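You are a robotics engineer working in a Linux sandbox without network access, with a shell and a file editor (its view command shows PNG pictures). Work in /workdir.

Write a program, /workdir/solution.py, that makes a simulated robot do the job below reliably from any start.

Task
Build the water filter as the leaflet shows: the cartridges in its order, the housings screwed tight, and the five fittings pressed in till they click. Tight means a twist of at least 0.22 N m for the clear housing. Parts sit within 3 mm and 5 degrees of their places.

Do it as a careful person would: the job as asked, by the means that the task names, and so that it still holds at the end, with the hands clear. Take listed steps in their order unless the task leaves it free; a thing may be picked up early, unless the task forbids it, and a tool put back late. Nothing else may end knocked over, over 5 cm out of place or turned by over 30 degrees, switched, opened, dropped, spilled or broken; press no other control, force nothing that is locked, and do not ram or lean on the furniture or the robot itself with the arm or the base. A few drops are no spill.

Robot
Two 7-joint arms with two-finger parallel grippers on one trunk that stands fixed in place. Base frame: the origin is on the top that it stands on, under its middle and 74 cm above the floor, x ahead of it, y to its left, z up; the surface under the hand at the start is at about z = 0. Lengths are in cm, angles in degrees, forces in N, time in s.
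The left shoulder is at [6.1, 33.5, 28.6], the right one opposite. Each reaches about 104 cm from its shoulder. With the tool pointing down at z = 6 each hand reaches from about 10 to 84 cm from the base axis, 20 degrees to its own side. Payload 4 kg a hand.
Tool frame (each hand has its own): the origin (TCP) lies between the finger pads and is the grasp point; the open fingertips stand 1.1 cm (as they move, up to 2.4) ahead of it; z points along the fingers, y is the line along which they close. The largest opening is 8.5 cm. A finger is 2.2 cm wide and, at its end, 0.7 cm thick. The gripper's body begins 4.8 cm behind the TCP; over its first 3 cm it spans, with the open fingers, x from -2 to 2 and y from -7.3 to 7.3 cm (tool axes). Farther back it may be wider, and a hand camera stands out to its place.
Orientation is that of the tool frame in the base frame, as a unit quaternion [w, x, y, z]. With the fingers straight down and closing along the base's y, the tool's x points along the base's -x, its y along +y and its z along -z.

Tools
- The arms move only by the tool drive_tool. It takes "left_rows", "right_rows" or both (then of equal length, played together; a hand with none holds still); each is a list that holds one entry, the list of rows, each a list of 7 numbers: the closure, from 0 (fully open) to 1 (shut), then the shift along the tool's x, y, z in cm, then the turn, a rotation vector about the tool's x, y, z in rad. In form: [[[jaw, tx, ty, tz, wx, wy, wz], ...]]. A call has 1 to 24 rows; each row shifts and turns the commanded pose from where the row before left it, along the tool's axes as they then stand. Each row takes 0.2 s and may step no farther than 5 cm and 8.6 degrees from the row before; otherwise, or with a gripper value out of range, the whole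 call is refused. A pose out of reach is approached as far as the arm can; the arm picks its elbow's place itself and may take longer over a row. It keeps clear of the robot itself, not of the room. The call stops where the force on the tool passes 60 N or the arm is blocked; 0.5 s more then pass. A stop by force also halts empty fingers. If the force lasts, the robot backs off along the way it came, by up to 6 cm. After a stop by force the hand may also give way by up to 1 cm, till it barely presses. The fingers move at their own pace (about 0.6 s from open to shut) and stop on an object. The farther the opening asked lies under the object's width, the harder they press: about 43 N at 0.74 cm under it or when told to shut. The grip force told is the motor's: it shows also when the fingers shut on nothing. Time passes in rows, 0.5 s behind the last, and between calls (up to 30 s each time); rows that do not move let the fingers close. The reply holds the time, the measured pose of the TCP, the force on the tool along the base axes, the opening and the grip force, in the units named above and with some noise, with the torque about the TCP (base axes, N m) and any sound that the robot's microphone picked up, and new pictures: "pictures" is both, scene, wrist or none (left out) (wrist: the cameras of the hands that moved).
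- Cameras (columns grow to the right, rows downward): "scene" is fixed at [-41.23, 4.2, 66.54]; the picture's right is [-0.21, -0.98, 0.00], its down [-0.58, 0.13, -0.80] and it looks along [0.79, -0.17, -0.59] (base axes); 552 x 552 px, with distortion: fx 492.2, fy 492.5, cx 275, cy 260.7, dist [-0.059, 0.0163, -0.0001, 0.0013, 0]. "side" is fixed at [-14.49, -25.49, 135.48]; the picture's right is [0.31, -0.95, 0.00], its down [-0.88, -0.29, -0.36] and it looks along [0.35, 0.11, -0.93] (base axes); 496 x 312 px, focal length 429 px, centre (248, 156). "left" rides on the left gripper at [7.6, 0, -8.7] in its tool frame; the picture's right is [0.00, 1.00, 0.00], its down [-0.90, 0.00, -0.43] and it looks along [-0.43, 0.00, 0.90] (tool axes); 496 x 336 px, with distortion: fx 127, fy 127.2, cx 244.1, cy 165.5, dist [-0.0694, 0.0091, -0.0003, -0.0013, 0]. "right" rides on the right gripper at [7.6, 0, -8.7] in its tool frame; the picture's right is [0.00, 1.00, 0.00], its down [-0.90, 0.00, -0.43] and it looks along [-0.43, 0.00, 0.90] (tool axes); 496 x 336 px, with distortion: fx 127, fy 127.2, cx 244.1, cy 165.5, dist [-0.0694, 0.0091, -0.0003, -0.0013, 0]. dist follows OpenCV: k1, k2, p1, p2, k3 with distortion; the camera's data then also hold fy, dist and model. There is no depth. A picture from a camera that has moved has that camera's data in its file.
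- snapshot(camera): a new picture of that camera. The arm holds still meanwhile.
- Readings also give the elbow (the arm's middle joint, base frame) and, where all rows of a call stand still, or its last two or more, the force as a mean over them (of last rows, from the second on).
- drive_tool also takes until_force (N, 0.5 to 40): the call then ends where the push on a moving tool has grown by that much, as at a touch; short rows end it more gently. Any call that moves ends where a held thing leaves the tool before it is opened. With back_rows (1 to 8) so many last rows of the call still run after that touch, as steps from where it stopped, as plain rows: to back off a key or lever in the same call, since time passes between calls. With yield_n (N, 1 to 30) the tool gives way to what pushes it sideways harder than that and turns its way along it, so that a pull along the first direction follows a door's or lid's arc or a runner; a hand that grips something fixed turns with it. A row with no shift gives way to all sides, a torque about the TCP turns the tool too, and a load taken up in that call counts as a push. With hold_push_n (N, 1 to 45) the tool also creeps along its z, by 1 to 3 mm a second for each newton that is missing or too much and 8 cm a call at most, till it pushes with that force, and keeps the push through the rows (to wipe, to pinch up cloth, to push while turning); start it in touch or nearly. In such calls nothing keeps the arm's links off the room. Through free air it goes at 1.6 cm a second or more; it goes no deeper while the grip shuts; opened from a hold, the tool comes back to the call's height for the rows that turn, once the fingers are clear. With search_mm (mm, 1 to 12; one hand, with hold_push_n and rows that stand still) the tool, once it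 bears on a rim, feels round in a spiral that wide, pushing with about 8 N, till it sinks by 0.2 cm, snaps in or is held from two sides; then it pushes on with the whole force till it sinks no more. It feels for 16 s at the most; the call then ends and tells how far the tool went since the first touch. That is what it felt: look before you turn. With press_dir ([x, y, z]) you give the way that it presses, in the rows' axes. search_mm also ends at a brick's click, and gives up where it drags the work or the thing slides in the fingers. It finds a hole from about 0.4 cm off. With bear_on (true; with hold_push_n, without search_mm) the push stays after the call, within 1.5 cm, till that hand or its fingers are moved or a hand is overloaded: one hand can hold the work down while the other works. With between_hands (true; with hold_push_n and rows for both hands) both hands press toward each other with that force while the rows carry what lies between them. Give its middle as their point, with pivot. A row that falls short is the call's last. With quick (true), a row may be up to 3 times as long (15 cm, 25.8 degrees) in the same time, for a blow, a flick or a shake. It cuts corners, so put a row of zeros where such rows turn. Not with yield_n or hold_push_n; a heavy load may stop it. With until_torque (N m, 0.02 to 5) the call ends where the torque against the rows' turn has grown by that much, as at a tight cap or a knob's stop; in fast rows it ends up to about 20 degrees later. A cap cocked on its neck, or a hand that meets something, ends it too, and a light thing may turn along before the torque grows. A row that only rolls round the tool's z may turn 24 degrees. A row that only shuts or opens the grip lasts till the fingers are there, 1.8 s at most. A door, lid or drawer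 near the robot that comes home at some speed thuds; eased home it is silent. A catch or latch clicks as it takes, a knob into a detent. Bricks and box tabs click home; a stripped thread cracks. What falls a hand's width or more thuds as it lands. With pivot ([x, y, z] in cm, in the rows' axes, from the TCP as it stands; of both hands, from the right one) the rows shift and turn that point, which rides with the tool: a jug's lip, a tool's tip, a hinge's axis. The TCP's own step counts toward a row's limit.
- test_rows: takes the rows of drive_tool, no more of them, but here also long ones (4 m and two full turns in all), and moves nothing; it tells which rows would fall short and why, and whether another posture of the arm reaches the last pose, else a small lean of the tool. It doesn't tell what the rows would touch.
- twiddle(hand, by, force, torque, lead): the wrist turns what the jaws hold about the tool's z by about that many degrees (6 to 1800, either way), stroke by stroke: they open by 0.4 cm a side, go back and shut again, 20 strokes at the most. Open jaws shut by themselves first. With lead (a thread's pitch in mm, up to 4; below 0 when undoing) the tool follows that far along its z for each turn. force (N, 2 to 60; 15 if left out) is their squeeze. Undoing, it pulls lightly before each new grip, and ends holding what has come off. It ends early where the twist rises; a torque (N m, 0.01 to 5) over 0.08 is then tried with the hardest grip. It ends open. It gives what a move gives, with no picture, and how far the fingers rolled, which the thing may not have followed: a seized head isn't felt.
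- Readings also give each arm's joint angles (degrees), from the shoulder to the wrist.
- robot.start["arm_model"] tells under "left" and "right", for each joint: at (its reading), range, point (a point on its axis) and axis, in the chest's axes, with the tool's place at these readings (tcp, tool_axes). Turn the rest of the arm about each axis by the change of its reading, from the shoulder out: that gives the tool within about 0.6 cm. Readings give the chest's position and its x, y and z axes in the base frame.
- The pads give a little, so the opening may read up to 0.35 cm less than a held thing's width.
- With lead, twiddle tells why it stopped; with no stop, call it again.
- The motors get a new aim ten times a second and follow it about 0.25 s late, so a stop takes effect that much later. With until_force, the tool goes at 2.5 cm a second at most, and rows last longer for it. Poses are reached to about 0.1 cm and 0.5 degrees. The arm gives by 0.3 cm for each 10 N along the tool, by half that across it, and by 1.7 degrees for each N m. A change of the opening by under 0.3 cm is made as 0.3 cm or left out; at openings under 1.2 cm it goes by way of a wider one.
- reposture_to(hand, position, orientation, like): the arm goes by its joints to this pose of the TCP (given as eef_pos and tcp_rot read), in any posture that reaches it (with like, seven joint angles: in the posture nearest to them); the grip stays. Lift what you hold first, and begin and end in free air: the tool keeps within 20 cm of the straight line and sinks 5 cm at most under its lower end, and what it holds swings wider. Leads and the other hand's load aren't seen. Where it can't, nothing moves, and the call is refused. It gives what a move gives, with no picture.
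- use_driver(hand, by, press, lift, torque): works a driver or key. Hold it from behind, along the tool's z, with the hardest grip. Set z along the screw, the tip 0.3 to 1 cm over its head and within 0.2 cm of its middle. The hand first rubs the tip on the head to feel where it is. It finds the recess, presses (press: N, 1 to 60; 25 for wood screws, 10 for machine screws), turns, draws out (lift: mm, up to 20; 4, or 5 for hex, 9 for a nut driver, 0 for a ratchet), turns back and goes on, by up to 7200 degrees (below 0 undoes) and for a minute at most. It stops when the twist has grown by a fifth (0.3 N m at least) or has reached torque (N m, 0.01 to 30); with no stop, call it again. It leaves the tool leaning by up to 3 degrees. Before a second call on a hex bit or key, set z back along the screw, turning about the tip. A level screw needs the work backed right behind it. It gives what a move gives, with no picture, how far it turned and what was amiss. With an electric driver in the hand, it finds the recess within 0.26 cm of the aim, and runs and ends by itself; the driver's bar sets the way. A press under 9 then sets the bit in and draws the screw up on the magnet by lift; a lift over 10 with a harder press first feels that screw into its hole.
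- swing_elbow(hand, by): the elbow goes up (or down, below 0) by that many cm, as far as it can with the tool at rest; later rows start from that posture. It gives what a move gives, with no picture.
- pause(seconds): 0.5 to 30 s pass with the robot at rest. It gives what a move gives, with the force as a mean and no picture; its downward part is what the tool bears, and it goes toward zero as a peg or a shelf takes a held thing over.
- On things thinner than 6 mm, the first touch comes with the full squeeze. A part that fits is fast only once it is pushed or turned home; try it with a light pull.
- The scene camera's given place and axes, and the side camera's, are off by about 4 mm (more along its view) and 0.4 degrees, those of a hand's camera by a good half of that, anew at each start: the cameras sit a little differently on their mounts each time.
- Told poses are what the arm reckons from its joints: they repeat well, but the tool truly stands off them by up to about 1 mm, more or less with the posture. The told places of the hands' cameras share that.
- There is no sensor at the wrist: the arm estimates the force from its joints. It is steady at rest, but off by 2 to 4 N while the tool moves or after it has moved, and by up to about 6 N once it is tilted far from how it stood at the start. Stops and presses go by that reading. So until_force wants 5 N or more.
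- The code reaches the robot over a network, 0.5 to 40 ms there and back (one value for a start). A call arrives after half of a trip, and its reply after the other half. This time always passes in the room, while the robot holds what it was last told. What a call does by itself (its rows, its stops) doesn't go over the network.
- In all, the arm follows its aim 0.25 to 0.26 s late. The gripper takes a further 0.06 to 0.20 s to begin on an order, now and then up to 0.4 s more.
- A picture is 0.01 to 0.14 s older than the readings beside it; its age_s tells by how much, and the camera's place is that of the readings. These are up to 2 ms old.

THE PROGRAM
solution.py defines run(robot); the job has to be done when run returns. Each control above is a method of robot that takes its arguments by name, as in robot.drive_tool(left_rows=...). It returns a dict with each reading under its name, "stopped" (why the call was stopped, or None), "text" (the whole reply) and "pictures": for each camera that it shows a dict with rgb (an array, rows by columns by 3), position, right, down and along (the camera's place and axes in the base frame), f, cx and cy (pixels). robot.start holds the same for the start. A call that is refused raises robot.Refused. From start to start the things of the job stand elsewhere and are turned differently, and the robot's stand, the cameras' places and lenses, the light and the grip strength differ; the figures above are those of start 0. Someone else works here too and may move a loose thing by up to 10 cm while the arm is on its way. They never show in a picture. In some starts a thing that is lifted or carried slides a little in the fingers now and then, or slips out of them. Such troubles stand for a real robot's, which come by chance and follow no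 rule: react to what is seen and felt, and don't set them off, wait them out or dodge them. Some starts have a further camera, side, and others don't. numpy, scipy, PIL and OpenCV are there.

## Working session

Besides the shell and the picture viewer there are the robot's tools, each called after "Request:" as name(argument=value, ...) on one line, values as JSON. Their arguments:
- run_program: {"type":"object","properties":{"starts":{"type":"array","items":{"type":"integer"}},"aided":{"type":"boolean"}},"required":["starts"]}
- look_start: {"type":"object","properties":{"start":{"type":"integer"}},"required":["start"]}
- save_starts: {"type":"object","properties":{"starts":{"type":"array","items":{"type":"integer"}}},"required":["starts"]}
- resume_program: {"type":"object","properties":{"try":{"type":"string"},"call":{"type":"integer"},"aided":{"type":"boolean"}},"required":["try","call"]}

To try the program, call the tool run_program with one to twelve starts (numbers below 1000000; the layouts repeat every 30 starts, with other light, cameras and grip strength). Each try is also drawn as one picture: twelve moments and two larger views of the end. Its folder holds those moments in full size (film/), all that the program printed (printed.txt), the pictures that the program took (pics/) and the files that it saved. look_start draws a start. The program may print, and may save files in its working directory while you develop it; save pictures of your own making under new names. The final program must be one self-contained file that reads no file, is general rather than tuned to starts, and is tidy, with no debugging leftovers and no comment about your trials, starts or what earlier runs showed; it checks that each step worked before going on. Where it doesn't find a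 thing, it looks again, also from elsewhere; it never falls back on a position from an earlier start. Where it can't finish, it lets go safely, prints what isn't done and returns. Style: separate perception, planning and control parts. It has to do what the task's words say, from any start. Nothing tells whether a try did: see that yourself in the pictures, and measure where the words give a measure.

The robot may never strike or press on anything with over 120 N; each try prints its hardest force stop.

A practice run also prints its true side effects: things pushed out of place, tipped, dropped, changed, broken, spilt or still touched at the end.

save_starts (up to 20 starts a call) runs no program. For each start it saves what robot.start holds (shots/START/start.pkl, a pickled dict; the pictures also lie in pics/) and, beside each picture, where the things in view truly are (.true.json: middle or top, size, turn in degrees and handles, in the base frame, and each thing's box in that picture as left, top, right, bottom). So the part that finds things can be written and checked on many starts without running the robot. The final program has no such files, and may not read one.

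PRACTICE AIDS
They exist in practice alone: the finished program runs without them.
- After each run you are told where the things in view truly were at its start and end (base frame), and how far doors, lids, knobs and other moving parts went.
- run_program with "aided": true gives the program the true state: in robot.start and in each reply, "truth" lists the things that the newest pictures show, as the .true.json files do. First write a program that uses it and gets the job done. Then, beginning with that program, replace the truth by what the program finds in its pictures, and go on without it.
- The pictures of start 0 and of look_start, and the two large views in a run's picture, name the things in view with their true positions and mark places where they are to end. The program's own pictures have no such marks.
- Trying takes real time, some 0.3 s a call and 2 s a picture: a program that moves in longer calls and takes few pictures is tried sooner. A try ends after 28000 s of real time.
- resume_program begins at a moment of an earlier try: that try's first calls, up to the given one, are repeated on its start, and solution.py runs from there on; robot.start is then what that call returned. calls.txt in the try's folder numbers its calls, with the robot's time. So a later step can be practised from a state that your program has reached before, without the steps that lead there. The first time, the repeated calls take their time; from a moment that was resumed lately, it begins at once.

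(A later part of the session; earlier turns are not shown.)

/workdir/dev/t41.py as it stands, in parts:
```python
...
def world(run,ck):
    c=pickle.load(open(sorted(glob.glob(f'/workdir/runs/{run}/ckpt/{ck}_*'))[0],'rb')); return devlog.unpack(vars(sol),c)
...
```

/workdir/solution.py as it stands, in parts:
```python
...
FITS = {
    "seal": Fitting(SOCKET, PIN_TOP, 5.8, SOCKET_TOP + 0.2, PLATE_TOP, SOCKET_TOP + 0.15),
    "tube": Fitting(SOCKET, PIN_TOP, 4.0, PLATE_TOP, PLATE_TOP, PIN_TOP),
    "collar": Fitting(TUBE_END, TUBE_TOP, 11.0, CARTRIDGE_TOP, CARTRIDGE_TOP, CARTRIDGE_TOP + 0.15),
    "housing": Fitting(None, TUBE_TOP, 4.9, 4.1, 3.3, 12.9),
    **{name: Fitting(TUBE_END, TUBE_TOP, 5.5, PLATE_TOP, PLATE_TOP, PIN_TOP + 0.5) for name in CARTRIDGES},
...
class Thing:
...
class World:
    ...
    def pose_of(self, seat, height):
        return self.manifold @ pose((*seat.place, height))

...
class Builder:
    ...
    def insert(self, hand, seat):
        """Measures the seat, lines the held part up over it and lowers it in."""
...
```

```bash
cd /workdir/dev; grep -v "#DBG" src/a_common.py; grep -v "#DBG" src/g_rig.py; grep -n "^# " ../solution.py | grep -v ====
```

```text
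"""Builds the water filter as its leaflet shows.

The file has five parts: geometry, the models of the things, perception, planning and control.
Lengths are in cm, angles in radians unless a name says otherwise, poses are 4 x 4 matrices.
"""
import os

os.environ.setdefault("OMP_NUM_THREADS", "1")
os.environ.setdefault("OPENBLAS_NUM_THREADS", "1")

from dataclasses import dataclass, field, replace
from functools import lru_cache
from itertools import permutations

import cv2
import numpy as np
from scipy.ndimage import minimum_filter1d
from scipy.spatial.distance import cdist
from scipy.spatial.transform import Rotation

cv2.setNumThreads(1)

# ======================================================================================
# Geometry
# ======================================================================================

EX, EY, EZ = np.eye(3)
DEG = np.pi / 180
DOWN = np.diag([-1.0, 1.0, -1.0])
HANDS = ("left", "right")


def norm(v):
    return np.linalg.norm(v, axis=-1)


def unit(v):
    return v / np.maximum(norm(v), 1e-9)[..., None]


def dot(a, b):
    return (a * b).sum(-1)


def wrap(angle):
    return (angle + np.pi) % (2 * np.pi) - np.pi


def heading(v):
    return np.arctan2(v[..., 1], v[..., 0])


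def direction(angle):
    return np.stack([np.cos(angle), np.sin(angle), np.zeros_like(angle)], -1)


def about(axis, angle):
    """Rotation matrices about one unit axis by one angle or an array of them."""
    x, y, z = axis
    k = np.array([[0, -z, y], [z, 0, -x], [-y, x, 0.0]])
    angle = np.asarray(angle, float)[..., None, None]
    return np.eye(3) + np.sin(angle) * k + (1 - np.cos(angle)) * (k @ k)


def from_rotvec(v):
    v = np.asarray(v, float)
    return Rotation.from_rotvec(v.reshape(-1, 3)).as_matrix().reshape(v.shape[:-1] + (3, 3))


def to_rotvec(r):
    return Rotation.from_matrix(r.reshape(-1, 3, 3)).as_rotvec().reshape(r.shape[:-2] + (3,))


def swing(a, b):
    """The smallest rotation that takes the direction a to the direction b."""
    axis = np.cross(a, b)
    return from_rotvec(unit(axis) * np.arctan2(norm(axis), dot(a, b))[..., None])


def pose(position=(0.0, 0.0, 0.0), rotation=np.eye(3)):
    position = np.asarray(position, float)
    out = np.zeros(np.broadcast_shapes(position.shape[:-1], rotation.shape[:-2]) + (4, 4))
    out[..., :3, :3], out[..., :3, 3], out[..., 3, 3] = rotation, position, 1
    return out


def inverse(t):
    r = np.swapaxes(t[..., :3, :3], -1, -2)
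    return pose(-(r @ t[..., :3, 3:])[..., 0], r)


def apply(t, points):
    """Points of a frame in its parent; for a stack of poses, one set of points per pose."""
    points = np.asarray(points, float)
    if points.ndim == 1:
        return t[..., :3, :3] @ points + t[..., :3, 3]
    return points @ np.swapaxes(t[..., :3, :3], -1, -2) + t[..., None, :3, 3]


def shifted(t, by):
    return pose(t[..., :3, 3] + by, t[..., :3, :3])


def turned(t, rotation, point):
    """The pose t after a rotation (in the parent's axes) about a point."""
    arm = (t[..., :3, 3] - point)[..., None]
    return pose((rotation @ arm)[..., 0] + point, rotation @ t[..., :3, :3])


def spun(angle):
    return pose(rotation=about(EZ, angle))


def lean(t):
    """The angle between a frame's z axis and the vertical."""
    return np.arccos(np.clip(t[..., 2, 2], -1, 1))


def grid(*axes):
    """All combinations of the values given, one array for each argument."""
    return [a.ravel() for a in np.meshgrid(*axes, indexing="ij")]
# ======================================================================================
# Control: the robot
# ======================================================================================

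class Trouble(Exception):
    """A step that didn't go as planned."""


class NoWay(Trouble):
    """There is no free path or no room for a hand."""


class Lost(Trouble):
    """A part isn't where it was thought to be."""


class Rig:
    """The robot's controls, in terms of poses, and its newest readings."""

    def __init__(self, robot):
        self.robot, self.state = robot, dict(robot.start)
        self.arms = {h: Arm(robot.start["arm_model"][h], np.array(robot.start["chest position"])) for h in HANDS}
        self.asked = {h: FULL_OPENING for h in HANDS}
        self.mounts = {h: np.eye(4) for h in HANDS}
        self.clicks = 0
        self.bench = np.c_[box_points((0, -50), (56, 50), 2.0), np.zeros(28 * 50)]

    def call(self, control, **arguments):
        try:
            reply = getattr(self.robot, control)(**arguments)
        except self.robot.Refused as refusal:
            raise Trouble(f"{control} was refused: {refusal}")
        self.state.update(reply)
        self.clicks += any(line.startswith("heard") and ("snap" in line or "click" in line)
                           for line in reply.get("text", "").splitlines())
        return reply

    def tool(self, hand):
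        w, *xyz = self.state[f"{hand}_tcp_rot"]
        return pose(self.state[f"{hand}_eef_pos"], Rotation.from_quat([*xyz, w]).as_matrix())

    def joints(self, hand):
        return np.radians(self.state[f"{hand}_joint angles"])

    def opening(self, hand):
        return min(self.state[f"{hand}_gripper_width"], FULL_OPENING)

    def force(self, hand):
        return np.array(self.state[f"{hand}_force"])

    def twist(self, hand):
        return self.state[f"{hand}_wrist_torque"][2]

    def body(self, hand):
        return np.concatenate([self.arms[hand].link_balls(self.joints(hand)),
                               moved(self.tool(hand), hand_balls(self.opening(hand)))])

    def view(self, camera, picture=None, load=None):
        picture = picture or self.call("snapshot", camera=camera)["pictures"][camera]
        blockers = [MAST_FOOT, MAST_POLE]
        for hand in HANDS:
            body = self.body(hand)
            blockers += [self.arms[hand].column, body[:-len(CAMERA_BODY)] if hand == camera else body]
        if load is not None:
            eye = np.r_[picture["position"], 0]
            blockers.append(eye + (load - eye) * (1 + 1.5 * load[:, 3] / norm((load - eye)[:, :3]))[:, None])
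        view = View(picture, np.concatenate(blockers), self.bench, camera)
        view.frame = view.told @ self.mounts.get(camera, np.eye(4))
        return view

    def drive(self, hand, poses, opening=None, **options):
        """Plays a chain of poses that begins at the tool's, one row for each step. Gives the last reply."""
        if opening is not None:
            self.asked[hand] = float(np.clip(opening, 0, FULL_OPENING))
        steps = inverse(poses[:-1]) @ poses[1:]
        rows = np.c_[np.full(len(steps), 1 - self.asked[hand] / FULL_OPENING), steps[:, :3, 3],
                     to_rotvec(steps[:, :3, :3])]
        for part in np.array_split(rows, -(-len(rows) // 24)):
            reply = self.call("drive_tool", **{f"{hand}_rows": [part.tolist()]}, **options)
            if reply["stopped"]:
                break
        return reply

    def turn_joints(self, hand, goal):
        """Takes an arm to a posture in short moves of its joints. Tells whether it moved at all."""
        start = self.joints(hand)
        for i, q in enumerate(np.linspace(start, goal, 2 + int(np.abs(goal - start).max() / (45 * DEG)))[1:]):
            tool = self.arms[hand].forward(q)
            x, y, z, w = Rotation.from_matrix(tool[:3, :3]).as_quat()
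            try:
                self.call("reposture_to", hand=hand, position=tool[:3, 3].tolist(), orientation=[w, x, y, z],
                          like=np.degrees(q).tolist())
            except Trouble:
                return i > 0
        return True

    def line(self, hand, goal, opening=None, step=ROW_STEP, **options):
        return self.drive(hand, resample([self.tool(hand), goal], step), opening, **options)

    def stand(self, hand, rows=1, opening=None, **options):
        return self.drive(hand, np.tile(np.eye(4), (rows + 1, 1, 1)), opening, **options)

    def grip(self, hand, opening):
        self.stand(hand, opening=opening)
        return self.opening(hand)

    def shift(self, hand, by, **options):
        return self.line(hand, shifted(self.tool(hand), by), **options)

    def tip_height(self, hand):
        fingers = moved(self.tool(hand), finger_balls(self.opening(hand)))
        return (fingers[:, 2] - fingers[:, 3]).min()

    def miss(self, hand, goal):
        """How far the tool stands from a pose; a degree counts as a fifth of a cm."""
        return rows_needed(np.array([self.tool(hand), goal]), 1.0, 5 * DEG)[0]
24:# Geometry
125:# Models of the things
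128:# Looks: hue (colour minus its mean, over its brightness) and the range of brightness, the bench being 1.
297:# The ways in which each part can rest, as its tilt and its roll about its own axis in degrees.
317:# The manifold's frame: its middle socket, x toward the tap's end, y toward the leaflet.
370:# Parts that aren't round, with the number of equal ways in which they can face.
372:# The gauge's needle at rest, the angle between the ticks of its scale, and angles all round.
375:# The bench in the manifold's frame. The leaflet's frame lies at the middle of its lower edge.
384:# The hand, in the tool's frame. Bodies are sets of balls: rows of x, y, z, radius.
545:# Perception
846:# For each part: the feature that shows it, and the looks that count for and against that feature.
1113:# Planning: free room and paths
1384:# Planning: the things on the bench
1387:# The score from which a part counts as seen. A collar has no colour, so that stray edges suit it more easily.
1566:# Planning: grips and moves
1907:# Control: the robot
```

```bash
cd /workdir/dev; cat x_job.py; grep -n "def \|setattr\|wrap" devlog.py | head -50; for f in src/h_pilot.py src/i_scout.py src/j_builder.py src/k_run.py src/c_robot.py; do echo "--$f"; head -4 $f; done
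```

```text
import sys; sys.path.insert(0,'/workdir/dev')
import devlog
_run=run
def run(robot):
    devlog.job(globals(),robot,_run)
1:"""development wrapper: logs calls, stores raw views"""
4:def install(G,tag=''):
7:    def L(*a): print(*a,file=log,flush=True)
11:    def c(self,control,**k):
22:    def v(self,camera,picture=None,load=None):
30:    def f(self,hand,path,opening=None):
39:        def w(self,*a,_f=getattr(Pilot,name),_n=name):
41:        setattr(Pilot,name,w)
44:def pack(world,seats,rig,n):
48:def unpack(G,c):
53:def job(G,robot,run):
59:    def sio(order): box['seats']=seats_in_order(order); return box['seats']
62:    def install_(self,seat):
80:    def finish_(self):
89:                    L(f"FINAL {s.kind} {np.degrees(G['wrap'](f*G['heading']((G['inverse'](h)@at)[:3,0]))/f):.1f}")
--src/h_pilot.py
def other(hand):
    return HANDS[1 - HANDS.index(hand)]


--src/i_scout.py
class Scout:
    """Finds and measures things, taking the cameras to where they are needed."""

    SURVEY_SPOTS = ((44, 20), (44, -15), (15, -20), (12, 20), (-14, -20), (-16, 20), (-43, -15), (-43, 20))
--src/j_builder.py
class Builder:
    """Takes the parts to their seats, makes them fast and checks them."""

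    ROUNDS = 16
--src/k_run.py
def first_look(rig):
    """The manifold's pose, from the pictures of the start or else from new ones with the hands raised."""
    views = [rig.view(camera, picture) for camera, picture in rig.robot.start["pictures"].items()]
    for _ in range(3):
--src/c_robot.py
# The hand, in the tool's frame. Bodies are sets of balls: rows of x, y, z, radius.
FULL_OPENING, PAD_LENGTH, PAD_HALF_WIDTH = 8.5, 3.75, 1.1
CAMERA_AT = np.array([7.6, 0.0, -8.7])
```

```bash
cd /workdir/dev; sed -n 50,110p devlog.py; grep -v "#DBG" src/fg_grips.py | sed -n 1,60p
```

```text
    seats=[G['Seat'](k,p,n,None if i is None else w.things[i],d) for k,p,n,i,d in c['seats']]
    for i in (12,13,14): seats[i].covers=seats[i-3]
    return w,seats
def job(G,robot,run):
    """runs the job with logs and checkpoints; resumes from the checkpoint that matches robot.start"""
    import glob,json,traceback,builtins
    S=install(G); L=G['LOG']; opts=json.load(open('/workdir/dev/opts.json')); opts.update(opts.get(os.getcwd().split('start')[-1].split('_')[0],{}))
    G['print']=lambda *a:(L('PRINT',*a),builtins.print(f"[{S['n']}]",*a) if opts.get('loud') or str(a[0]).startswith(('Stop','The f')) else None)
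    os.makedirs('ckpt',exist_ok=True); B=G['Builder']; inst=B.install; seats_in_order=G['seats_in_order']; box={}
    def sio(order): box['seats']=seats_in_order(order); return box['seats']
    G['seats_in_order']=sio
    class Enough(Exception): pass
    def install_(self,seat):
        k=box['seats'].index(seat); self.rig.call('pause',seconds=0.5); st=self.rig.state
        pickle.dump(pack(self.world,box['seats'],self.rig,S['n']),open(f"ckpt/{k:02d}_{st['t']:.1f}_{st['left_eef_pos'][0]:.1f}.pkl",'wb'))
        L(f"SEAT {k} {seat.name} call {S['n']} t {st['t']:.0f} cpu {time.process_time():.0f}")
        if k>=opts.get('stop',99): raise Enough()
        if k not in opts.get('skip',[]) and not (k<15 and k%3 in box.setdefault('dead',set())):
            self.ROUNDS=opts.get('rounds',self.ROUNDS)
            inst(self,seat)
            if not seat.done:
                G['print']('GAVE UP',seat.name)
                if seat.thing is None and opts.get('goon'):
                    if 3<=k<15: box['dead'].add(k%3)
                    self.clear_up(); seat.thing=0
                    for s in box['seats']:
                        pass
        else: seat.thing=0
    B.install=install_
    fin=B.finish
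    def finish_(self):
        import numpy as np
        try:
            self.clear_up(); w=self.world; sc=self.scout; L('FINAL LOOK')
            for k in (19,16):
                s=box['seats'][k]
                if s.done:
                    vs=sc.pair(w.pose_of(s,6.0)[:3,3],13); sc.track_manifold(vs); h=w.pose_of(s,3.0)
                    at=G['facing'](s.kind,h,vs); f=G['FACES'][s.kind]
                    L(f"FINAL {s.kind} {np.degrees(G['wrap'](f*G['heading']((G['inverse'](h)@at)[:3,0]))/f):.1f}")
            s=box['seats'][18]
            if s.done:
                vs=sc.pair(G['apply'](w.pose_of(s,3.0),(2.2,0,13)),9); sc.track_manifold(vs); h=w.pose_of(s,3.0)
                at,q=G['best_of'](G['scored'](G['SPOUT'],h@G['spun'](a*G['DEG']),vs,[0.02,0.02,0.1,0.02,0.02,0.2],pivot=h[:3,3]) for a in (-10,-5,0,5,10))
                L(f"FINAL tap {np.degrees(G['heading']((G['inverse'](h)@at)[:3,0])):.1f} score {q:.2f}")
        except Exception: L(traceback.format_exc())
        fin(self)
    B.finish=finish_
    try:
        if robot.start['t']<1: return run(robot)
        st=robot.start; f=sorted(glob.glob(opts.get('ckpt') or f"/workdir/runs/*/ckpt/*_{st['t']:.1f}_{st['left_eef_pos'][0]:.1f}.pkl"))[0]
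        c=pickle.load(open(f,'rb')); S['n']=c['n']; L('resumed',f)
        robot.start.update({k:c['state'][k] for k in('arm_model','chest position')})
        rig=G['Rig'](robot); rig.mounts,rig.bench,rig.asked,rig.clicks=c['mounts'],c['bench'],c['asked'],c['clicks']
        world,seats=unpack(G,c); box['seats']=seats; pilot=G['Pilot'](rig,world); scout=G['Scout'](rig,pilot,world); b=B(rig,pilot,scout,world)
        k0=int(os.path.basename(f)[:2]); exec(opts.get('hack',''),G,locals())
        for seat in seats[k0:]: b.install(seat)
        G['print']('The filter is built (resumed)')
    except Enough: pass
    except Exception: L(traceback.format_exc()); builtins.print(traceback.format_exc()[-700:])
# ======================================================================================
# Planning: grips and moves
# ======================================================================================

MOST_TILT, AWKWARD = 63 * DEG, 24.0
LIFT, HOVER, SPREAD = 4.5, 2.0, 2.2


@dataclass
class Grips:
    """Tool poses in a part's frame and their costs, by grip and by azimuth round the part.

    For each grip also the width between the pads and the opening with which the fingers come and go.
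    """
    tools: np.ndarray
    costs: np.ndarray
    widths: np.ndarray
    openings: np.ndarray

    def __getitem__(self, index):
        return Grips(*(values[index] for values in vars(self).values()))

    def __add__(self, more):
        return Grips(*map(np.concatenate, zip(vars(self).values(), vars(more).values())))


@dataclass
class Stance:
    """A pose of a part, the height that fingertips must stay above, and how far it rises to be clear.

    With some slack the fingers may brush what stands next to it.
    """
    at: np.ndarray
    floor: float
    rise: float = LIFT
    tilt: float = MOST_TILT
    faces: int = 0
    slack: float = 0.0


@dataclass
class Move:
    """Ways in which one hand can take a part, best first. Without a stop-over the part goes to its seat."""
    hand: str
    tools: np.ndarray
    costs: np.ndarray
    widths: np.ndarray
    openings: np.ndarray
    stopover: Stance = None


def pitched(pitches):
    return about(EY, pitches) @ DOWN


def all_round(tips, rotation, costs, widths, openings, count=24):
    """Grips from the places of the fingertips and the tool's rotation, repeated round the part's axis."""
    tools = pose(tips - tip_reach(widths)[:, None] * rotation[..., 2], rotation)
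    tools = spun(np.arange(count) * 2 * np.pi / count) @ tools[:, None]
    return Grips(tools, np.tile(costs[:, None], count), widths, openings)
```

```bash
cd /workdir/dev; python3 - <<'E'
bar='# '+'='*86+'\n'
for f,t in (('h_pilot','Control: moving about'),('i_scout','Control: looking'),('j_builder','Control: building'),('k_run','The job')):
    p=f'src/{f}.py'; s=open(p).read()
    if not s.startswith('#'): open(p,'w').write(f'{bar}# {t}\n{bar}\n{s}')
p='src/i_scout.py'; s=open(p).read(); open(p,'w').write(s.replace('trial','supposed').replace('''        supposed = replace(seat, thing=Thing(seat.kind, world.pose_of(seat, FITS[seat.kind].home), built=True))''','''        supposed = replace(seat, thing=Thing(seat.kind, world.pose_of(seat, FITS[seat.kind].home), built=True))'''))
E
python3 build.py final; cp -r src src_b7; cd ..; awk 'length>120{print FILENAME": "FNR": "length}' solution.py; grep -n "LOG\|DBG\|devlog" solution.py; grep -n -A14 "def track_manifold" solution.py; sed -n '/def track_manifold/,/return gone/p' solution.py | tail -14; cd /tmp && python3 -c "
import sys; sys.path.insert(0,'/workdir'); import solution; print('import ok')"; cd /workdir/dev; (FROM=12 TO=14 SEED=1 W=600 ./dd 040_start72 040_start75) 2>&1 | tail; rm -rf /workdir/__pycache__; df -h /workdir | tail -1
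```

```text
2331:    def track_manifold(self, views):
2332-        """Follows the manifold, which stands loose and may have swung round a socket. Tells how far it has gone."""
2333-        world, shape, spots = self.world, self.world.assembly(), apply(self.world.manifold, MANIFOLD.a)
2334-        views = [view for view in views if np.mean(view.sees(spots) & (view.scale(spots) > 3.5)) > 0.2]
2335-        if not views:
2336-            return 0.0
2337-
2338-        def fitted(guess):
2339-            return fit(shape, guess, views, [0.5, 0.5, 0, 0, 0, 0.02], reaches=(5, 3, 1.5))
2340-
2341-        at, support = fitted(world.manifold)
2342-        if support < 0.34:
2343-            guesses = [turned(world.manifold, about(EZ, angle * DEG), apply(world.manifold, (*place, 0)))
2344-                       for place in SOCKETS for angle in (-13, -8, -4, 4, 8, 13)]
2345-            guesses += [world.manifold @ pose(direction(angle)) for angle in np.arange(4) * np.pi / 2]

        at, support = fitted(world.manifold)
        if support < 0.34:
            guesses = [turned(world.manifold, about(EZ, angle * DEG), apply(world.manifold, (*place, 0)))
                       for place in SOCKETS for angle in (-13, -8, -4, 4, 8, 13)]
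            guesses += [world.manifold @ pose(direction(angle)) for angle in np.arange(4) * np.pi / 2]
            if support < 0.18:
                guess = find_manifold(views + [self.rig.view("scene")])[0]
                guesses.append(fit(shape, guess, views, [1, 1, 0, 0, 0, 0.05], reaches=(7, 4))[0])
            found, better = fitted(best_of(map(fitted, guesses))[0])
            at = found if better > max(1.35 * support + 0.05, 0.25) else at if support > 0.1 else world.manifold
        gone = norm(apply(at, shape.a) - apply(world.manifold, shape.a)).max()
        world.move_manifold(at)
        return gone
import ok
[hou [31, -32] l6>[45, 53]U] RAI RAI END [[48.0, 14.0, 36.0], [63.0, -33.0, 54.0]] L040_start72 calls [67, 15] t 112 
[hou [21, -25] l8>[18, -15]] [hou [23, -17] r6>[23, -17]U] hou9 [hou [40, -28] l9>[23, -17]U] RAI END [[50.0, 13.0, 22.0], [63.0, -34.0, 54.0]] L040_start75 calls [99, 21] t 152 
/dev/vda        252G   14G   68G  17% /
```

Request:
run_program(starts=[84,85,86,87,88,89,90,91,92,93,94,95])

```text
start 84: the program ran to its end; ended at 1976 s after 1065 calls; force stops 0; side effects: none; picture: runs/041_start84/film.png
truly, at the start (base frame, cm): red seal middle [35.1, 27.8, 1.9], turned -88.0 degrees; core tube middle [15.8, 23.5, 5.6], turned -94.0 degrees; white cartridge middle [46.4, 26.4, 3.6], turned 117.0 degrees; grey collar middle [11.5, -19.6, 0.6], turned 153.0 degrees; red seal middle [35.3, 18.8, 1.9], turned -88.0 degrees; core tube middle [20.9, 23.1, 5.6], turned -94.0 degrees; black cartridge middle [28.3, 43.2, 3.6], turned -132.0 degrees; grey collar middle [23.4, -42.6, 0.6], turned 40.0 degrees; red seal middle [35.6, 9.8, 1.9], turned -88.0 degrees; core tube middle [26.1, 22.7, 5.6],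 turned -94.0 degrees; orange cartridge middle [2.7, 16.8, 3.6], turned -127.0 degrees; grey collar middle [11.9, -3.0, 0.6], turned 84.0 degrees; clear housing middle [19.9, -33.2, 5.5], turned -107.0 degrees; clear housing middle [10.4, -45.8, 2.9], turned -153.0 degrees; clear housing middle [46.2, -43.2, 2.9], turned -26.0 degrees; pressure gauge middle [1.9, -23.6, 1.8], turned 176.0 degrees
truly, at the end (base frame, cm): red seal middle [23.5, -3.0, 3.0], turned -156.0 degrees; core tube middle [23.5, -3.0, 7.2], turned -135.0 degrees; white cartridge middle [23.6, 5.8, 6.4], turned 76.0 degrees; grey collar middle [23.6, 5.7, 10.6], turned -177.0 degrees; red seal middle [23.4, -11.8, 3.0], turned -21.0 degrees; core tube middle [23.4, -11.9, 7.2], turned -29.0 degrees; black cartridge middle [23.5, -3.0, 6.4], turned 138.0 degrees; grey collar middle [23.5, -3.1, 10.6], turned 11.0 degrees; red seal middle [23.5, 5.8, 3.0], turned -96.0 degrees; core tube middle [23.6, 5.7, 7.2], turned -148.0 degrees; orange cartridge middle [23.4, -11.9, 6.4], turned -85.0 degrees; grey collar middle [23.5, -11.9, 10.6], turned 66.0 degrees; clear housing middle [23.4, -11.9, 8.8], turned 173.0 degrees; clear housing middle [23.5, -3.1, 8.8], turned -18.0 degrees; clear housing middle [23.5, 5.7, 8.8], turned 27.0 degrees; pressure gauge middle [25.5, 12.7, 4.8], turned -91.0 degrees
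the connector: the right hand finds no way
the tap: the tap isn't on its seat
The filter is built.

start 85: the program ran to its end; ended at 2028 s after 1132 calls; force stops 1, the hardest at 60 N; side effects: none; picture: runs/041_start85/film.png
truly, at the start (base frame, cm): red seal middle [44.9, 36.6, 1.9], turned -96.0 degrees; core tube middle [24.6, 38.8, 5.6], turned -99.0 degrees; white cartridge middle [25.6, 48.3, 3.6], turned -90.0 degrees; grey collar middle [32.6, -35.6, 0.6], turned -179.0 degrees; red seal middle [43.9, 27.6, 1.9], turned -96.0 degrees; core tube middle [29.7, 38.0, 5.6], turned -99.0 degrees; black cartridge middle [15.4, 33.7, 3.6], turned 26.0 degrees; grey collar middle [16.3, -9.5, 0.6], turned -3.0 degrees; red seal middle [43.0, 18.7, 1.9], turned -96.0 degrees; core tube middle [34.9, 37.2, 5.6], turned -99.0 degrees; orange cartridge middle [38.2, 50.4, 3.6], turned 158.0 degrees; grey collar middle [1.7, -10.7, 0.6], turned -34.0 degrees; clear housing middle [19.9, -27.9, 2.9], turned -88.0 degrees; clear housing middle [35.3, -13.0, 5.5], turned -94.0 degrees; clear housing middle [49.8, -22.5, 2.9], turned 167.0 degrees; pressure gauge middle [39.1, 8.8, 1.8], turned 14.0 degrees
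truly, at the end (base frame, cm): red seal middle [28.0, 12.8, 3.0], turned -106.0 degrees; core tube middle [28.0, 12.8, 7.2], turned -90.0 degrees; white cartridge middle [28.9, 21.6, 6.4], turned -149.0 degrees; grey collar middle [27.9, 12.8, 10.6], turned -108.0 degrees; red seal middle [27.1, 4.0, 3.0], turned -168.0 degrees; core tube middle [27.0, 4.0, 7.2], turned -65.0 degrees; black cartridge middle [28.0, 12.8, 6.4], turned 61.0 degrees; grey collar middle [28.9, 21.5, 10.6], turned -3.0 degrees; red seal middle [29.0, 21.5, 3.0], turned -42.0 degrees; core tube middle [28.9, 21.5, 7.2], turned -106.0 degrees; orange cartridge middle [27.0, 4.0, 6.4], turned 157.0 degrees; grey collar middle [27.0, 4.0, 10.6], turned -120.0 degrees; clear housing middle [27.0, 4.0, 8.8], turned 162.0 degrees; clear housing middle [28.9, 21.5, 8.8], turned 121.0 degrees; clear housing middle [28.0, 12.7, 8.8], turned 157.0 degrees; pressure gauge middle [31.6, 28.2, 4.8], turned -95.0 degrees
the collar of socket 2: it doesn't find the way onto its seat
The filter is built.

start 86: the program ran to its end; ended at 2121 s after 1243 calls; force stops 0; side effects: none; picture: runs/041_start86/film.png
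truly, at the start (base frame, cm): red seal middle [43.3, 36.7, 1.9], turned -94.0 degrees; core tube middle [23.1, 38.9, 5.6], turned -68.0 degrees; white cartridge middle [17.8, 59.5, 3.6], turned -126.0 degrees; grey collar middle [17.5, -35.1, 0.6], turned -115.0 degrees; red seal middle [42.6, 27.7, 1.9], turned -94.0 degrees; core tube middle [27.9, 40.8, 5.6], turned -68.0 degrees; black cartridge middle [43.6, 46.2, 3.6], turned -154.0 degrees; grey collar middle [40.6, -22.3, 0.6], turned -20.0 degrees; red seal middle [41.9, 18.8, 1.9], turned -94.0 degrees; core tube middle [32.8, 42.8, 5.6], turned -68.0 degrees; orange cartridge middle [2.9, 24.1, 3.6], turned -145.0 degrees; grey collar middle [23.1, -14.3, 0.6], turned 16.0 degrees; clear housing middle [12.8, 9.1, 2.9], turned 13.0 degrees; clear housing middle [31.3, -12.7, 2.9], turned 92.0 degrees; clear housing middle [11.5, -18.0, 2.9], turned 9.0 degrees; pressure gauge middle [49.5, -2.6, 1.8], turned 148.0 degrees
truly, at the end (base frame, cm): red seal middle [27.2, 13.1, 3.0], turned -69.0 degrees; core tube middle [26.7, 4.4, 7.2], turned -78.0 degrees; white cartridge middle [27.6, 21.9, 6.4], turned 162.0 degrees; grey collar middle [26.7, 4.4, 10.6], turned -172.0 degrees; red seal middle [26.7, 4.4, 3.0], turned -125.0 degrees; core tube middle [27.6, 21.9, 7.2], turned -149.0 degrees; black cartridge middle [27.1, 13.1, 6.4], turned 113.0 degrees; grey collar middle [27.6, 21.9, 10.6], turned 7.0 degrees; red seal middle [27.7, 22.0, 3.0], turned -149.0 degrees; core tube middle [27.1, 13.1, 7.2], turned -123.0 degrees; orange cartridge middle [26.7, 4.4, 6.4], turned -130.0 degrees; grey collar middle [27.1, 13.1, 10.6], turned 92.0 degrees; clear housing middle [26.7, 4.4, 8.8],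 turned -79.0 degrees; clear housing middle [27.2, 13.1, 8.8], turned -75.0 degrees; clear housing middle [27.7, 21.9, 8.8], turned 151.0 degrees; pressure gauge middle [30.0, 28.8, 4.8], turned -92.0 degrees
the collar of socket 2: the grip missed
the collar of socket 2: the part is no longer where it was
the plug: the part slipped as it was lifted
the connector: the right arm was stopped on its way: stopped in row 6 (right hand): the arm was blocked (upper arm on something outside); the commanded pose is now the measured one
the tap: the fingers met something
the tap: the fingers met something
the tap: the fingers met something
the tap: the fingers met something
the tap: the fingers met something
the tap: there is no place to put it down
The filter is built.

start 87: the program ran to its end; ended at 2159 s after 1226 calls; force stops 0; side effects: none; picture: runs/041_start87/film.png
truly, at the start (base frame, cm): red seal middle [13.5, 25.8, 1.9], turned -38.0 degrees; core tube middle [-11.8, 6.5, 5.6], turned -48.0 degrees; white cartridge middle [-5.7, 27.0, 3.6], turned -44.0 degrees; grey collar middle [33.5, -22.2, 0.6], turned 41.0 degrees; red seal middle [20.5, 20.2, 1.9], turned -38.0 degrees; core tube middle [-7.9, 10.0, 5.6], turned -48.0 degrees; black cartridge middle [-10.3, 20.7, 3.6], turned 72.0 degrees; grey collar middle [31.2, -36.1, 0.6], turned 154.0 degrees; red seal middle [27.6, 14.6, 1.9], turned -38.0 degrees; core tube middle [-4.0, 13.5, 5.6], turned -48.0 degrees; orange cartridge middle [1.9, 24.0, 3.6], turned -78.0 degrees; grey collar middle [19.2, -29.9, 0.6], turned 101.0 degrees; clear housing middle [41.1, -25.9, 2.9], turned -151.0 degrees; clear housing middle [64.0, -25.2, 2.9], turned -121.0 degrees; clear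 housing middle [39.8, -47.6, 2.9], turned -141.0 degrees; pressure gauge middle [13.8, 37.6, 1.8], turned 147.0 degrees
truly, at the end (base frame, cm): red seal middle [25.3, -5.3, 3.0], turned -25.0 degrees; core tube middle [25.3, -5.3, 7.2], turned -109.0 degrees; white cartridge middle [12.7, 7.0, 6.4], turned -125.0 degrees; grey collar middle [12.7, 7.0, 10.6], turned 32.0 degrees; red seal middle [12.7, 7.1, 3.0], turned -93.0 degrees; core tube middle [19.1, 0.9, 7.2], turned -32.0 degrees; black cartridge middle [19.0, 0.9, 6.4], turned 88.0 degrees; grey collar middle [19.0, 0.8, 10.6], turned -156.0 degrees; red seal middle [19.1, 0.9, 3.0], turned -42.0 degrees; core tube middle [12.7, 7.0, 7.2], turned -48.0 degrees; orange cartridge middle [25.2, -5.3, 6.4], turned -63.0 degrees; grey collar middle [25.2, -5.3, 10.6], turned 69.0 degrees; clear housing middle [25.3, -5.4, 8.8], turned 12.0 degrees; clear housing middle [19.0, 0.8, 8.8], turned -139.0 degrees; clear housing middle [12.8, 7.0, 8.8], turned 156.0 degrees; pressure gauge middle [9.1, 13.3, 4.8], turned -44.0 degrees
the tube of socket 3: the right hand finds no way
the white cartridge of socket 1: the part is no longer where it was
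the connector: the right hand finds no way
The filter is built.

start 88: the program ran to its end; ended at 2034 s after 1186 calls; force stops 0; side effects: none; picture: runs/041_start88/film.png
truly, at the start (base frame, cm): red seal middle [39.9, 24.6, 1.9], turned -76.0 degrees; core tube middle [21.6, 28.4, 5.6], turned -78.0 degrees; white cartridge middle [41.2, 34.9, 3.6], turned -176.0 degrees; grey collar middle [6.5, -8.6, 0.6], turned 82.0 degrees; red seal middle [42.0, 15.8, 1.9], turned -76.0 degrees; core tube middle [26.6, 29.5, 5.6], turned -78.0 degrees; black cartridge middle [12.2, 2.2, 3.6], turned 104.0 degrees; grey collar middle [56.8, -29.8, 0.6], turned 162.0 degrees; red seal middle [44.1, 7.1, 1.9], turned -76.0 degrees; core tube middle [31.7, 30.6, 5.6], turned -78.0 degrees; orange cartridge middle [13.0, 21.2, 3.6], turned -161.0 degrees; grey collar middle [11.8, -21.6, 0.6], turned 139.0 degrees; clear housing middle [34.8, -24.7, 2.9], turned -40.0 degrees; clear housing middle [36.0, -32.6, 2.9], turned 162.0 degrees; clear housing middle [39.3, -45.2, 2.9], turned -15.0 degrees; pressure gauge middle [48.5, -12.9, 1.8], turned 5.0 degrees
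truly, at the end (base frame, cm): red seal middle [28.1, 2.0, 3.0], turned -136.0 degrees; core tube middle [28.0, -6.8, 7.2], turned -26.0 degrees; white cartridge middle [28.3, 10.9, 6.4], turned -158.0 degrees; grey collar middle [28.0, -6.8, 10.6], turned 23.0 degrees; red seal middle [28.3, 10.9, 3.0], turned -8.0 degrees; core tube middle [28.4, 10.9, 7.2], turned -92.0 degrees; black cartridge middle [28.2, 2.0, 6.4], turned 60.0 degrees; grey collar middle [28.4, 10.8, 10.6], turned -145.0 degrees; red seal middle [28.0, -6.7, 3.0], turned -83.0 degrees; core tube middle [28.2, 2.0, 7.2], turned -121.0 degrees; orange cartridge middle [28.0, -6.8, 6.4], turned -116.0 degrees; grey collar middle [28.2, 2.0, 10.6], turned -156.0 degrees; clear housing middle [28.2, 2.1, 8.8], turned -36.0 degrees; clear housing middle [28.0, -6.7, 8.8], turned 104.0 degrees; clear housing middle [28.4, 10.9, 8.8], turned -82.0 degrees; pressure gauge middle [30.5, 17.8, 4.8], turned -92.0 degrees
the collar of socket 3: it doesn't find the way onto its seat
the connector: the left arm was stopped on its way: stopped in row 11 (left hand): the held thing left the tool; the commanded pose is now the measured one
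the tap: its seat can't be made out
the tap: the fingers met something
The filter is built.

start 89: the program ran to its end; ended at 1563 s after 863 calls; force stops 0; side effects: none; picture: runs/041_start89/film.png
truly, at the start (base frame, cm): red seal middle [37.9, 32.2, 1.9], turned -85.0 degrees; core tube middle [15.2, 28.6, 5.6], turned -93.0 degrees; white cartridge middle [23.5, 38.6, 3.6], turned -124.0 degrees; grey collar middle [56.0, -25.2, 0.6], turned -37.0 degrees; red seal middle [38.7, 23.3, 1.9], turned -85.0 degrees; core tube middle [20.4, 28.3, 5.6], turned -93.0 degrees; black cartridge middle [5.9, 15.9, 3.6], turned 152.0 degrees; grey collar middle [8.8, 6.1, 0.6], turned 153.0 degrees; red seal middle [39.5, 14.3, 1.9], turned -85.0 degrees; core tube middle [25.6, 28.0, 5.6], turned -93.0 degrees; orange cartridge middle [48.1, 36.5, 3.6], turned 131.0 degrees; grey collar middle [46.0, -36.6, 0.6], turned -45.0 degrees; clear housing middle [32.6, -46.2, 2.9], turned 157.0 degrees; clear housing middle [4.8, -16.9, 2.9], turned 66.0 degrees; clear housing middle [21.5, -33.1, 2.9], turned 60.0 degrees; pressure gauge middle [13.7, -17.2, 1.8], turned 148.0 degrees
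truly, at the end (base frame, cm): red seal middle [27.9, 9.6, 4.2], turned -115.0 degrees; core tube middle [15.2, 28.6, 5.6], turned -93.0 degrees; white cartridge middle [23.5, 38.6, 3.6], turned -124.0 degrees; grey collar middle [56.0, -25.2, 0.6], turned -37.0 degrees; red seal middle [28.3, 2.1, 3.1], turned -108.0 degrees; core tube middle [20.4, 28.3, 5.6], turned -93.0 degrees; black cartridge middle [5.9, 15.9, 3.6], turned 152.0 degrees; grey collar middle [8.8, 6.1, 0.6], turned 153.0 degrees; red seal middle [28.4, 10.8, 3.1], turned -45.0 degrees; core tube middle [25.6, 28.0, 5.6], turned -93.0 degrees; orange cartridge middle [48.1, 36.5, 3.6], turned 131.0 degrees; grey collar middle [46.0, -36.6, 0.6], turned -45.0 degrees; clear housing middle [32.6, -46.2, 2.9], turned 157.0 degrees; clear housing middle [4.8, -16.9, 2.9], turned 66.0 degrees; clear housing middle [21.5, -33.1, 2.9], turned 60.0 degrees; pressure gauge middle [13.7, -17.2, 1.8], turned 148.0 degrees
the seal of socket 2: the left arm was stopped on its way: stopped in row 4 (left hand): the held thing left the tool; the commanded pose is now the measured one
the seal of socket 3: it can't be found
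the seal of socket 3: it can't be found
the seal of socket 3: it can't be found
the seal of socket 3: it can't be found
the seal of socket 3: it can't be found
the seal of socket 3: it can't be found
the seal of socket 3: it can't be found
the seal of socket 3: it can't be found
the seal of socket 3: it can't be found
the seal of socket 3: it can't be found
the seal of socket 3: it can't be found
the seal of socket 3: it can't be found
the seal of socket 3: it can't be found
the seal of socket 3: it can't be found
the seal of socket 3: it can't be found
the seal of socket 3: it can't be found
Not done: the seal of socket 3, the tube of socket 1, the tube of socket 2, the tube of socket 3, the white cartridge of socket 1, the black cartridge of socket 2, the orange cartridge of socket 3, the collar of socket 1, the collar of socket 2, the collar of socket 3, the housing of socket 1, the housing of socket 2, the housing of socket 3, the plug, the gauge, the connector, the tap, the knob.

start 90: the program ran to its end; ended at 1581 s after 927 calls; force stops 0; side effects: none; picture: runs/041_start90/film.png
truly, at the start (base frame, cm): red seal middle [23.8, 14.5, 1.9], turned -37.0 degrees; core tube middle [10.1, 3.0, 5.6], turned -28.0 degrees; white cartridge middle [14.6, 24.6, 3.6], turned 178.0 degrees; grey collar middle [26.6, -25.9, 0.6], turned -165.0 degrees; red seal middle [31.0, 9.1, 1.9], turned -37.0 degrees; core tube middle [12.5, 7.6, 5.6], turned -28.0 degrees; black cartridge middle [3.8, -12.0, 3.6], turned -74.0 degrees; grey collar middle [36.0, -50.5, 0.6], turned 177.0 degrees; red seal middle [38.2, 3.8, 1.9], turned -37.0 degrees; core tube middle [15.0, 12.2, 5.6], turned -28.0 degrees; orange cartridge middle [24.1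, 26.3, 3.6], turned 155.0 degrees; grey collar middle [41.9, -46.9, 0.6], turned 145.0 degrees; clear housing middle [55.1, -37.0, 2.9], turned -141.0 degrees; clear housing middle [30.1, -37.5, 2.9], turned -3.0 degrees; clear housing middle [65.2, -41.7, 2.9], turned -169.0 degrees; pressure gauge middle [21.1, -19.4, 1.8], turned -1.0 degrees
truly, at the end (base frame, cm): red seal middle [26.5, -7.1, 3.0], turned -58.0 degrees; core tube middle [38.9, -19.6, 7.2], turned 60.0 degrees; white cartridge middle [26.5, -7.1, 6.4], turned 169.0 degrees; grey collar middle [38.9, -19.6, 10.6], turned 163.0 degrees; red seal middle [32.8, -13.3, 3.0], turned -110.0 degrees; core tube middle [26.5, -7.1, 7.2], turned -47.0 degrees; black cartridge middle [32.7, -13.3, 6.4], turned -107.0 degrees; grey collar middle [32.7, -13.3, 10.6], turned 180.0 degrees; red seal middle [39.0, -19.6, 3.0], turned -64.0 degrees; core tube middle [32.7, -13.3, 7.2], turned -13.0 degrees; orange cartridge middle [38.9, -19.7, 6.4], turned 110.0 degrees; grey collar middle [26.5, -7.1, 10.6], turned -140.0 degrees; clear housing middle [26.5, -7.1, 8.8], turned -130.0 degrees; clear housing middle [39.0, -19.6, 8.8], turned 46.0 degrees; clear housing middle [32.7, -13.4, 8.8], turned 131.0 degrees; pressure gauge middle [22.9, -0.8, 4.8], turned -45.0 degrees
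The filter is built.

start 91: the program ran to its end; ended at 1806 s after 1019 calls; force stops 0; side effects: none; picture: runs/041_start91/film.png
truly, at the start (base frame, cm): red seal middle [24.7, 17.2, 1.9], turned -45.0 degrees; core tube middle [10.2, -2.3, 5.6], turned -39.0 degrees; white cartridge middle [2.8, 14.8, 3.6], turned 43.0 degrees; grey collar middle [28.5, -30.9, 0.6], turned 159.0 degrees; red seal middle [31.1, 10.9, 1.9], turned -45.0 degrees; core tube middle [13.5, 1.7, 5.6], turned -39.0 degrees; black cartridge middle [11.5, 11.6, 3.6], turned -135.0 degrees; grey collar middle [41.7, -43.5, 0.6], turned 17.0 degrees; red seal middle [37.6, 4.5, 1.9], turned -45.0 degrees; core tube middle [16.8, 5.7, 5.6], turned -39.0 degrees; orange cartridge middle [18.1, -18.1, 3.6], turned -175.0 degrees; grey collar middle [64.7, -34.7, 0.6], turned -157.0 degrees; clear housing middle [49.3, -36.5, 2.9], turned -114.0 degrees; clear housing middle [68.7, -46.3, 2.9], turned -16.0 degrees; clear housing middle [53.3, -53.9, 2.9], turned -169.0 degrees; pressure gauge middle [57.7, -19.3, 1.8], turned 114.0 degrees
truly, at the end (base frame, cm): red seal middle [38.9, -20.2, 3.0], turned -161.0 degrees; core tube middle [38.9, -20.3, 7.2], turned 78.0 degrees; white cartridge middle [26.6, -7.7, 6.4], turned 40.0 degrees; grey collar middle [38.9, -20.2, 10.6], turned 174.0 degrees; red seal middle [32.7, -14.0, 3.0], turned -128.0 degrees; core tube middle [26.5, -7.7, 7.2], turned 13.0 degrees; black cartridge middle [32.7, -14.0, 6.4], turned 179.0 degrees; grey collar middle [26.5, -7.7, 10.6], turned 79.0 degrees; red seal middle [26.6, -7.7, 3.1], turned -121.0 degrees; core tube middle [32.7, -14.0, 7.2], turned -19.0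 degrees; orange cartridge middle [38.9, -20.3, 6.4], turned 151.0 degrees; grey collar middle [32.7, -14.0, 10.6], turned -106.0 degrees; clear housing middle [32.7, -14.0, 8.8], turned -13.0 degrees; clear housing middle [38.9, -20.3, 8.8], turned -129.0 degrees; clear housing middle [26.6, -7.7, 8.8], turned 79.0 degrees; pressure gauge middle [23.0, -1.4, 4.8], turned -46.0 degrees
the collar of socket 3: the grip missed
the collar of socket 3: the part is no longer where it was
the plug: there is no place to put it down
the tap: the fingers met something
The filter is built.

start 92: the program ran to its end; ended at 1807 s after 1098 calls; force stops 0; side effects: none; picture: runs/041_start92/film.png
truly, at the start (base frame, cm): red seal middle [36.3, 41.8, 1.9], turned -90.0 degrees; core tube middle [17.4, 47.4, 5.6], turned -98.0 degrees; white cartridge middle [9.5, 41.8, 3.6], turned 107.0 degrees; grey collar middle [14.9, -11.0, 0.6], turned 119.0 degrees; red seal middle [36.4, 32.8, 1.9], turned -90.0 degrees; core tube middle [22.5, 46.7, 5.6], turned -98.0 degrees; black cartridge middle [5.9, 19.9, 3.6], turned -108.0 degrees; grey collar middle [45.8, -5.6, 0.6], turned 17.0 degrees; red seal middle [36.5, 23.9, 1.9], turned -90.0 degrees; core tube middle [27.7, 46.0, 5.6], turned -98.0 degrees; orange cartridge middle [42.2, 49.7, 3.6], turned 72.0 degrees; grey collar middle [-0.7, 11.5, 0.6], turned 30.0 degrees; clear housing middle [4.2, -16.5, 2.9], turned -149.0 degrees; clear housing middle [44.3, -19.8, 2.9], turned -71.0 degrees; clear housing middle [17.1, -32.2, 2.9], turned 98.0 degrees; pressure gauge middle [45.2, 11.6, 1.8], turned -123.0 degrees
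truly, at the end (base frame, cm): red seal middle [23.3, 8.6, 3.0], turned -39.0 degrees; core tube middle [23.3, 8.5, 7.2], turned -125.0 degrees; white cartridge middle [23.1, 26.1, 6.4], turned 41.0 degrees; grey collar middle [23.2, 17.3, 10.6], turned 161.0 degrees; red seal middle [23.2, 17.3, 3.0], turned -25.0 degrees; core tube middle [23.2, 17.3, 7.2], turned 172.0 degrees; black cartridge middle [23.2, 17.3, 6.4], turned -124.0 degrees; grey collar middle [23.1, 26.1, 10.6], turned 83.0 degrees; red seal middle [23.0, 26.1, 3.1], turned -70.0 degrees; core tube middle [23.1, 26.1, 7.2], turned -153.0 degrees; orange cartridge middle [23.3, 8.5, 6.4], turned 91.0 degrees; clear housing middle [23.3, 8.5, 8.8], turned 4.0 degrees; clear housing middle [23.0, 26.1, 8.8], turned -1.0 degrees; clear housing middle [23.2, 17.3, 8.8], turned 16.0 degrees; pressure gauge middle [24.8, 33.2, 4.8], turned -88.0 degrees; blue hose connector middle [19.4, 33.1, 5.4], turned 54.0 degrees
the connector: the fingers met something
The filter is built.

start 93: the program ran to its end; ended at 1821 s after 1028 calls; force stops 0; side effects: none; picture: runs/041_start93/film.png
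truly, at the start (base frame, cm): red seal middle [41.0, 28.9, 1.9], turned -87.0 degrees; core tube middle [23.4, 27.3, 5.6], turned -93.0 degrees; white cartridge middle [16.5, 25.6, 3.6], turned -83.0 degrees; grey collar middle [33.4, -50.9, 0.6], turned 11.0 degrees; red seal middle [41.4, 19.9, 1.9], turned -87.0 degrees; core tube middle [28.6, 27.0, 5.6], turned -93.0 degrees; black cartridge middle [36.1, 43.8, 3.6], turned -148.0 degrees; grey collar middle [15.3, -12.8, 0.6], turned -171.0 degrees; red seal middle [41.8, 10.9, 1.9], turned -87.0 degrees; core tube middle [33.8, 26.8, 5.6], turned -93.0 degrees; orange cartridge middle [57.4, 32.9, 3.6], turned 106.0 degrees; grey collar middle [21.3, -37.1, 0.6], turned -139.0 degrees; clear housing middle [3.2, -19.8, 2.9], turned 7.0 degrees; clear housing middle [35.6, -38.2, 2.9], turned -86.0 degrees; clear housing middle [28.4, -26.2, 2.9], turned -179.0 degrees; pressure gauge middle [11.8, 2.3, 1.8], turned -138.0 degrees
truly, at the end (base frame, cm): red seal middle [28.9, 1.9, 3.0], turned -82.0 degrees; core tube middle [28.5, -7.0, 7.2], turned -52.0 degrees; white cartridge middle [29.2, 10.6, 6.4], turned -91.0 degrees; grey collar middle [29.3, 10.6, 10.6], turned 87.0 degrees; red seal middle [29.3, 10.6, 3.0], turned -134.0 degrees; core tube middle [29.3, 10.6, 7.2], turned -102.0 degrees; black cartridge middle [28.9, 1.9, 6.4], turned 130.0 degrees; grey collar middle [28.9, 1.8, 10.6], turned -132.0 degrees; red seal middle [28.5, -7.0, 3.0], turned -109.0 degrees; core tube middle [28.9, 1.8, 7.2], turned -77.0 degrees; orange cartridge middle [28.6, -6.9, 6.4], turned 99.0 degrees; grey collar middle [28.5, -6.9, 10.6], turned 165.0 degrees; clear housing middle [29.3, 10.6, 8.8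], turned 38.0 degrees; clear housing middle [28.9, 1.8, 8.8], turned -42.0 degrees; clear housing middle [28.5, -7.0, 8.8], turned 27.0 degrees; pressure gauge middle [31.5, 17.5, 4.8], turned -92.0 degrees
the connector: the fingers met something
the connector: the fingers met something
The filter is built.

start 94: the program ran to its end; ended at 1894 s after 1151 calls; force stops 0; side effects: none; picture: runs/041_start94/film.png
truly, at the start (base frame, cm): red seal middle [45.9, 38.8, 1.9], turned -89.0 degrees; core tube middle [16.2, 39.7, 5.6], turned -111.0 degrees; white cartridge middle [37.2, 49.6, 3.6], turned -56.0 degrees; grey collar middle [18.5, -14.8, 0.6], turned -60.0 degrees; red seal middle [46.1, 29.8, 1.9], turned -89.0 degrees; core tube middle [21.0, 37.8, 5.6], turned -111.0 degrees; black cartridge middle [15.7, 23.9, 3.6], turned -37.0 degrees; grey collar middle [10.8, 13.7, 0.6], turned -149.0 degrees; red seal middle [46.3, 20.8, 1.9], turned -89.0 degrees; core tube middle [25.9, 36.0, 5.6], turned -111.0 degrees; orange cartridge middle [10.5, 48.4, 3.6], turned -165.0 degrees; grey collar middle [16.4, 11.5, 0.6], turned 15.0 degrees; clear housing middle [7.5, -17.5, 2.9], turned -158.0 degrees; clear housing middle [29.9, -32.0, 2.9], turned 151.0 degrees; clear housing middle [28.3, -18.2, 2.9], turned -161.0 degrees; pressure gauge middle [9.8, -2.1, 1.8], turned 59.0 degrees
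truly, at the end (base frame, cm): red seal middle [27.8, 3.1, 3.0], turned 6.0 degrees; core tube middle [27.8, 3.1, 7.2], turned -47.0 degrees; white cartridge middle [28.2, 20.6, 6.4], turned -71.0 degrees; grey collar middle [28.2, 20.7, 10.6], turned -32.0 degrees; red seal middle [27.9, 11.9, 3.0], turned -133.0 degrees; core tube middle [27.9, 11.9, 7.2], turned -91.0 degrees; black cartridge middle [28.0, 11.9, 6.4], turned 40.0 degrees; grey collar middle [27.8, 3.1, 10.6], turned -168.0 degrees; red seal middle [28.1, 20.7, 3.0], turned -84.0 degrees; core tube middle [28.2, 20.6, 7.2], turned -130.0 degrees; orange cartridge middle [27.9, 3.0, 6.4], turned 115.0 degrees; grey collar middle [28.0, 11.9, 10.6], turned -16.0 degrees; clear housing middle [27.8, 3.1, 8.8], turned -8.0 degrees; clear housing middle [28.2, 20.7, 8.8], turned -125.0 degrees; clear housing middle [28.0, 11.9, 8.8], turned 13.0 degrees; pressure gauge middle [30.2, 27.6, 4.8], turned -91.0 degrees
the seal of socket 2: the left arm was stopped on its way: stopped in row 12 (left hand): the held thing left the tool; the commanded pose is now the measured one
the seal of socket 3: it has slid off its seat
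the seal of socket 3: the left arm was stopped on its way: stopped in row 13 (left hand): the held thing left the tool; the commanded pose is now the measured one
the white cartridge of socket 1: the part is no longer where it was
The filter is built.

start 95: the program ran to its end; ended at 2016 s after 1189 calls; force stops 0; side effects: none; picture: runs/041_start95/film.png
truly, at the start (base frame, cm): red seal middle [43.6, 16.0, 1.9], turned -81.0 degrees; core tube middle [24.4, 20.9, 5.6], turned -89.0 degrees; white cartridge middle [25.1, 27.6, 3.6], turned -118.0 degrees; grey collar middle [16.9, -5.1, 0.6], turned 30.0 degrees; red seal middle [45.1, 7.1, 1.9], turned -81.0 degrees; core tube middle [29.6, 20.9, 5.6], turned -89.0 degrees; black cartridge middle [8.8, -2.5, 3.6], turned 138.0 degrees; grey collar middle [53.7, -44.8, 0.6], turned -69.0 degrees; red seal middle [46.6, -1.8, 1.9], turned -81.0 degrees; core tube middle [34.8, 21.0, 5.6], turned -89.0 degrees; orange cartridge middle [31.9, 36.7, 3.6], turned 2.0 degrees; grey collar middle [37.5, -50.3, 0.6], turned 112.0 degrees; clear housing middle [26.6, -37.5, 2.9], turned -60.0 degrees; clear housing middle [4.8, -18.7, 2.9], turned -135.0 degrees; clear housing middle [10.8, -49.0, 2.9], turned -30.0 degrees; pressure gauge middle [56.2, -32.2, 1.8], turned 105.0 degrees
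truly, at the end (base frame, cm): red seal middle [28.3, 0.3, 3.0], turned -74.0 degrees; core tube middle [27.3, -17.4, 7.2], turned 149.0 degrees; white cartridge middle [28.3, 0.1, 6.4], turned -147.0 degrees; grey collar middle [27.3, -17.4, 10.6], turned 20.0 degrees; red seal middle [27.3, -17.4, 3.0], turned -55.0 degrees; core tube middle [27.9, -8.5, 7.2], turned -51.0 degrees; black cartridge middle [28.0, -8.6, 6.4], turned -172.0 degrees; grey collar middle [28.4, 0.2, 10.6], turned 6.0 degrees; red seal middle [27.8, -8.6, 3.0], turned -84.0 degrees; core tube middle [28.4, 0.2, 7.2], turned -123.0 degrees; orange cartridge middle [27.3, -17.4, 6.4], turned -115.0 degrees; grey collar middle [27.9, -8.5, 10.6], turned -172.0 degrees; clear housing middle [28.4, 0.2, 8.8], turned -17.0 degrees; clear housing middle [27.3, -17.4, 8.8], turned 15.0 degrees; clear housing middle [27.9, -8.6, 8.8], turned -79.0 degrees; pressure gauge middle [30.7, 7.1, 4.8], turned -93.0 degrees
the seal of socket 3: the left arm was stopped on its way: stopped in row 4 (left hand): the held thing left the tool; the commanded pose is now the measured one
the seal of socket 3: the grip missed
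the tube of socket 2: it has slid off its seat
the tube of socket 2: the grip missed
the tube of socket 2: the part is no longer where it was
the tube of socket 3: the part is no longer where it was
the plug: the left arm was stopped on its way: stopped in row 7 (left hand): the held thing left the tool; the commanded pose is now the measured one
the tap: the part slipped as it was lifted
The filter is built.
```

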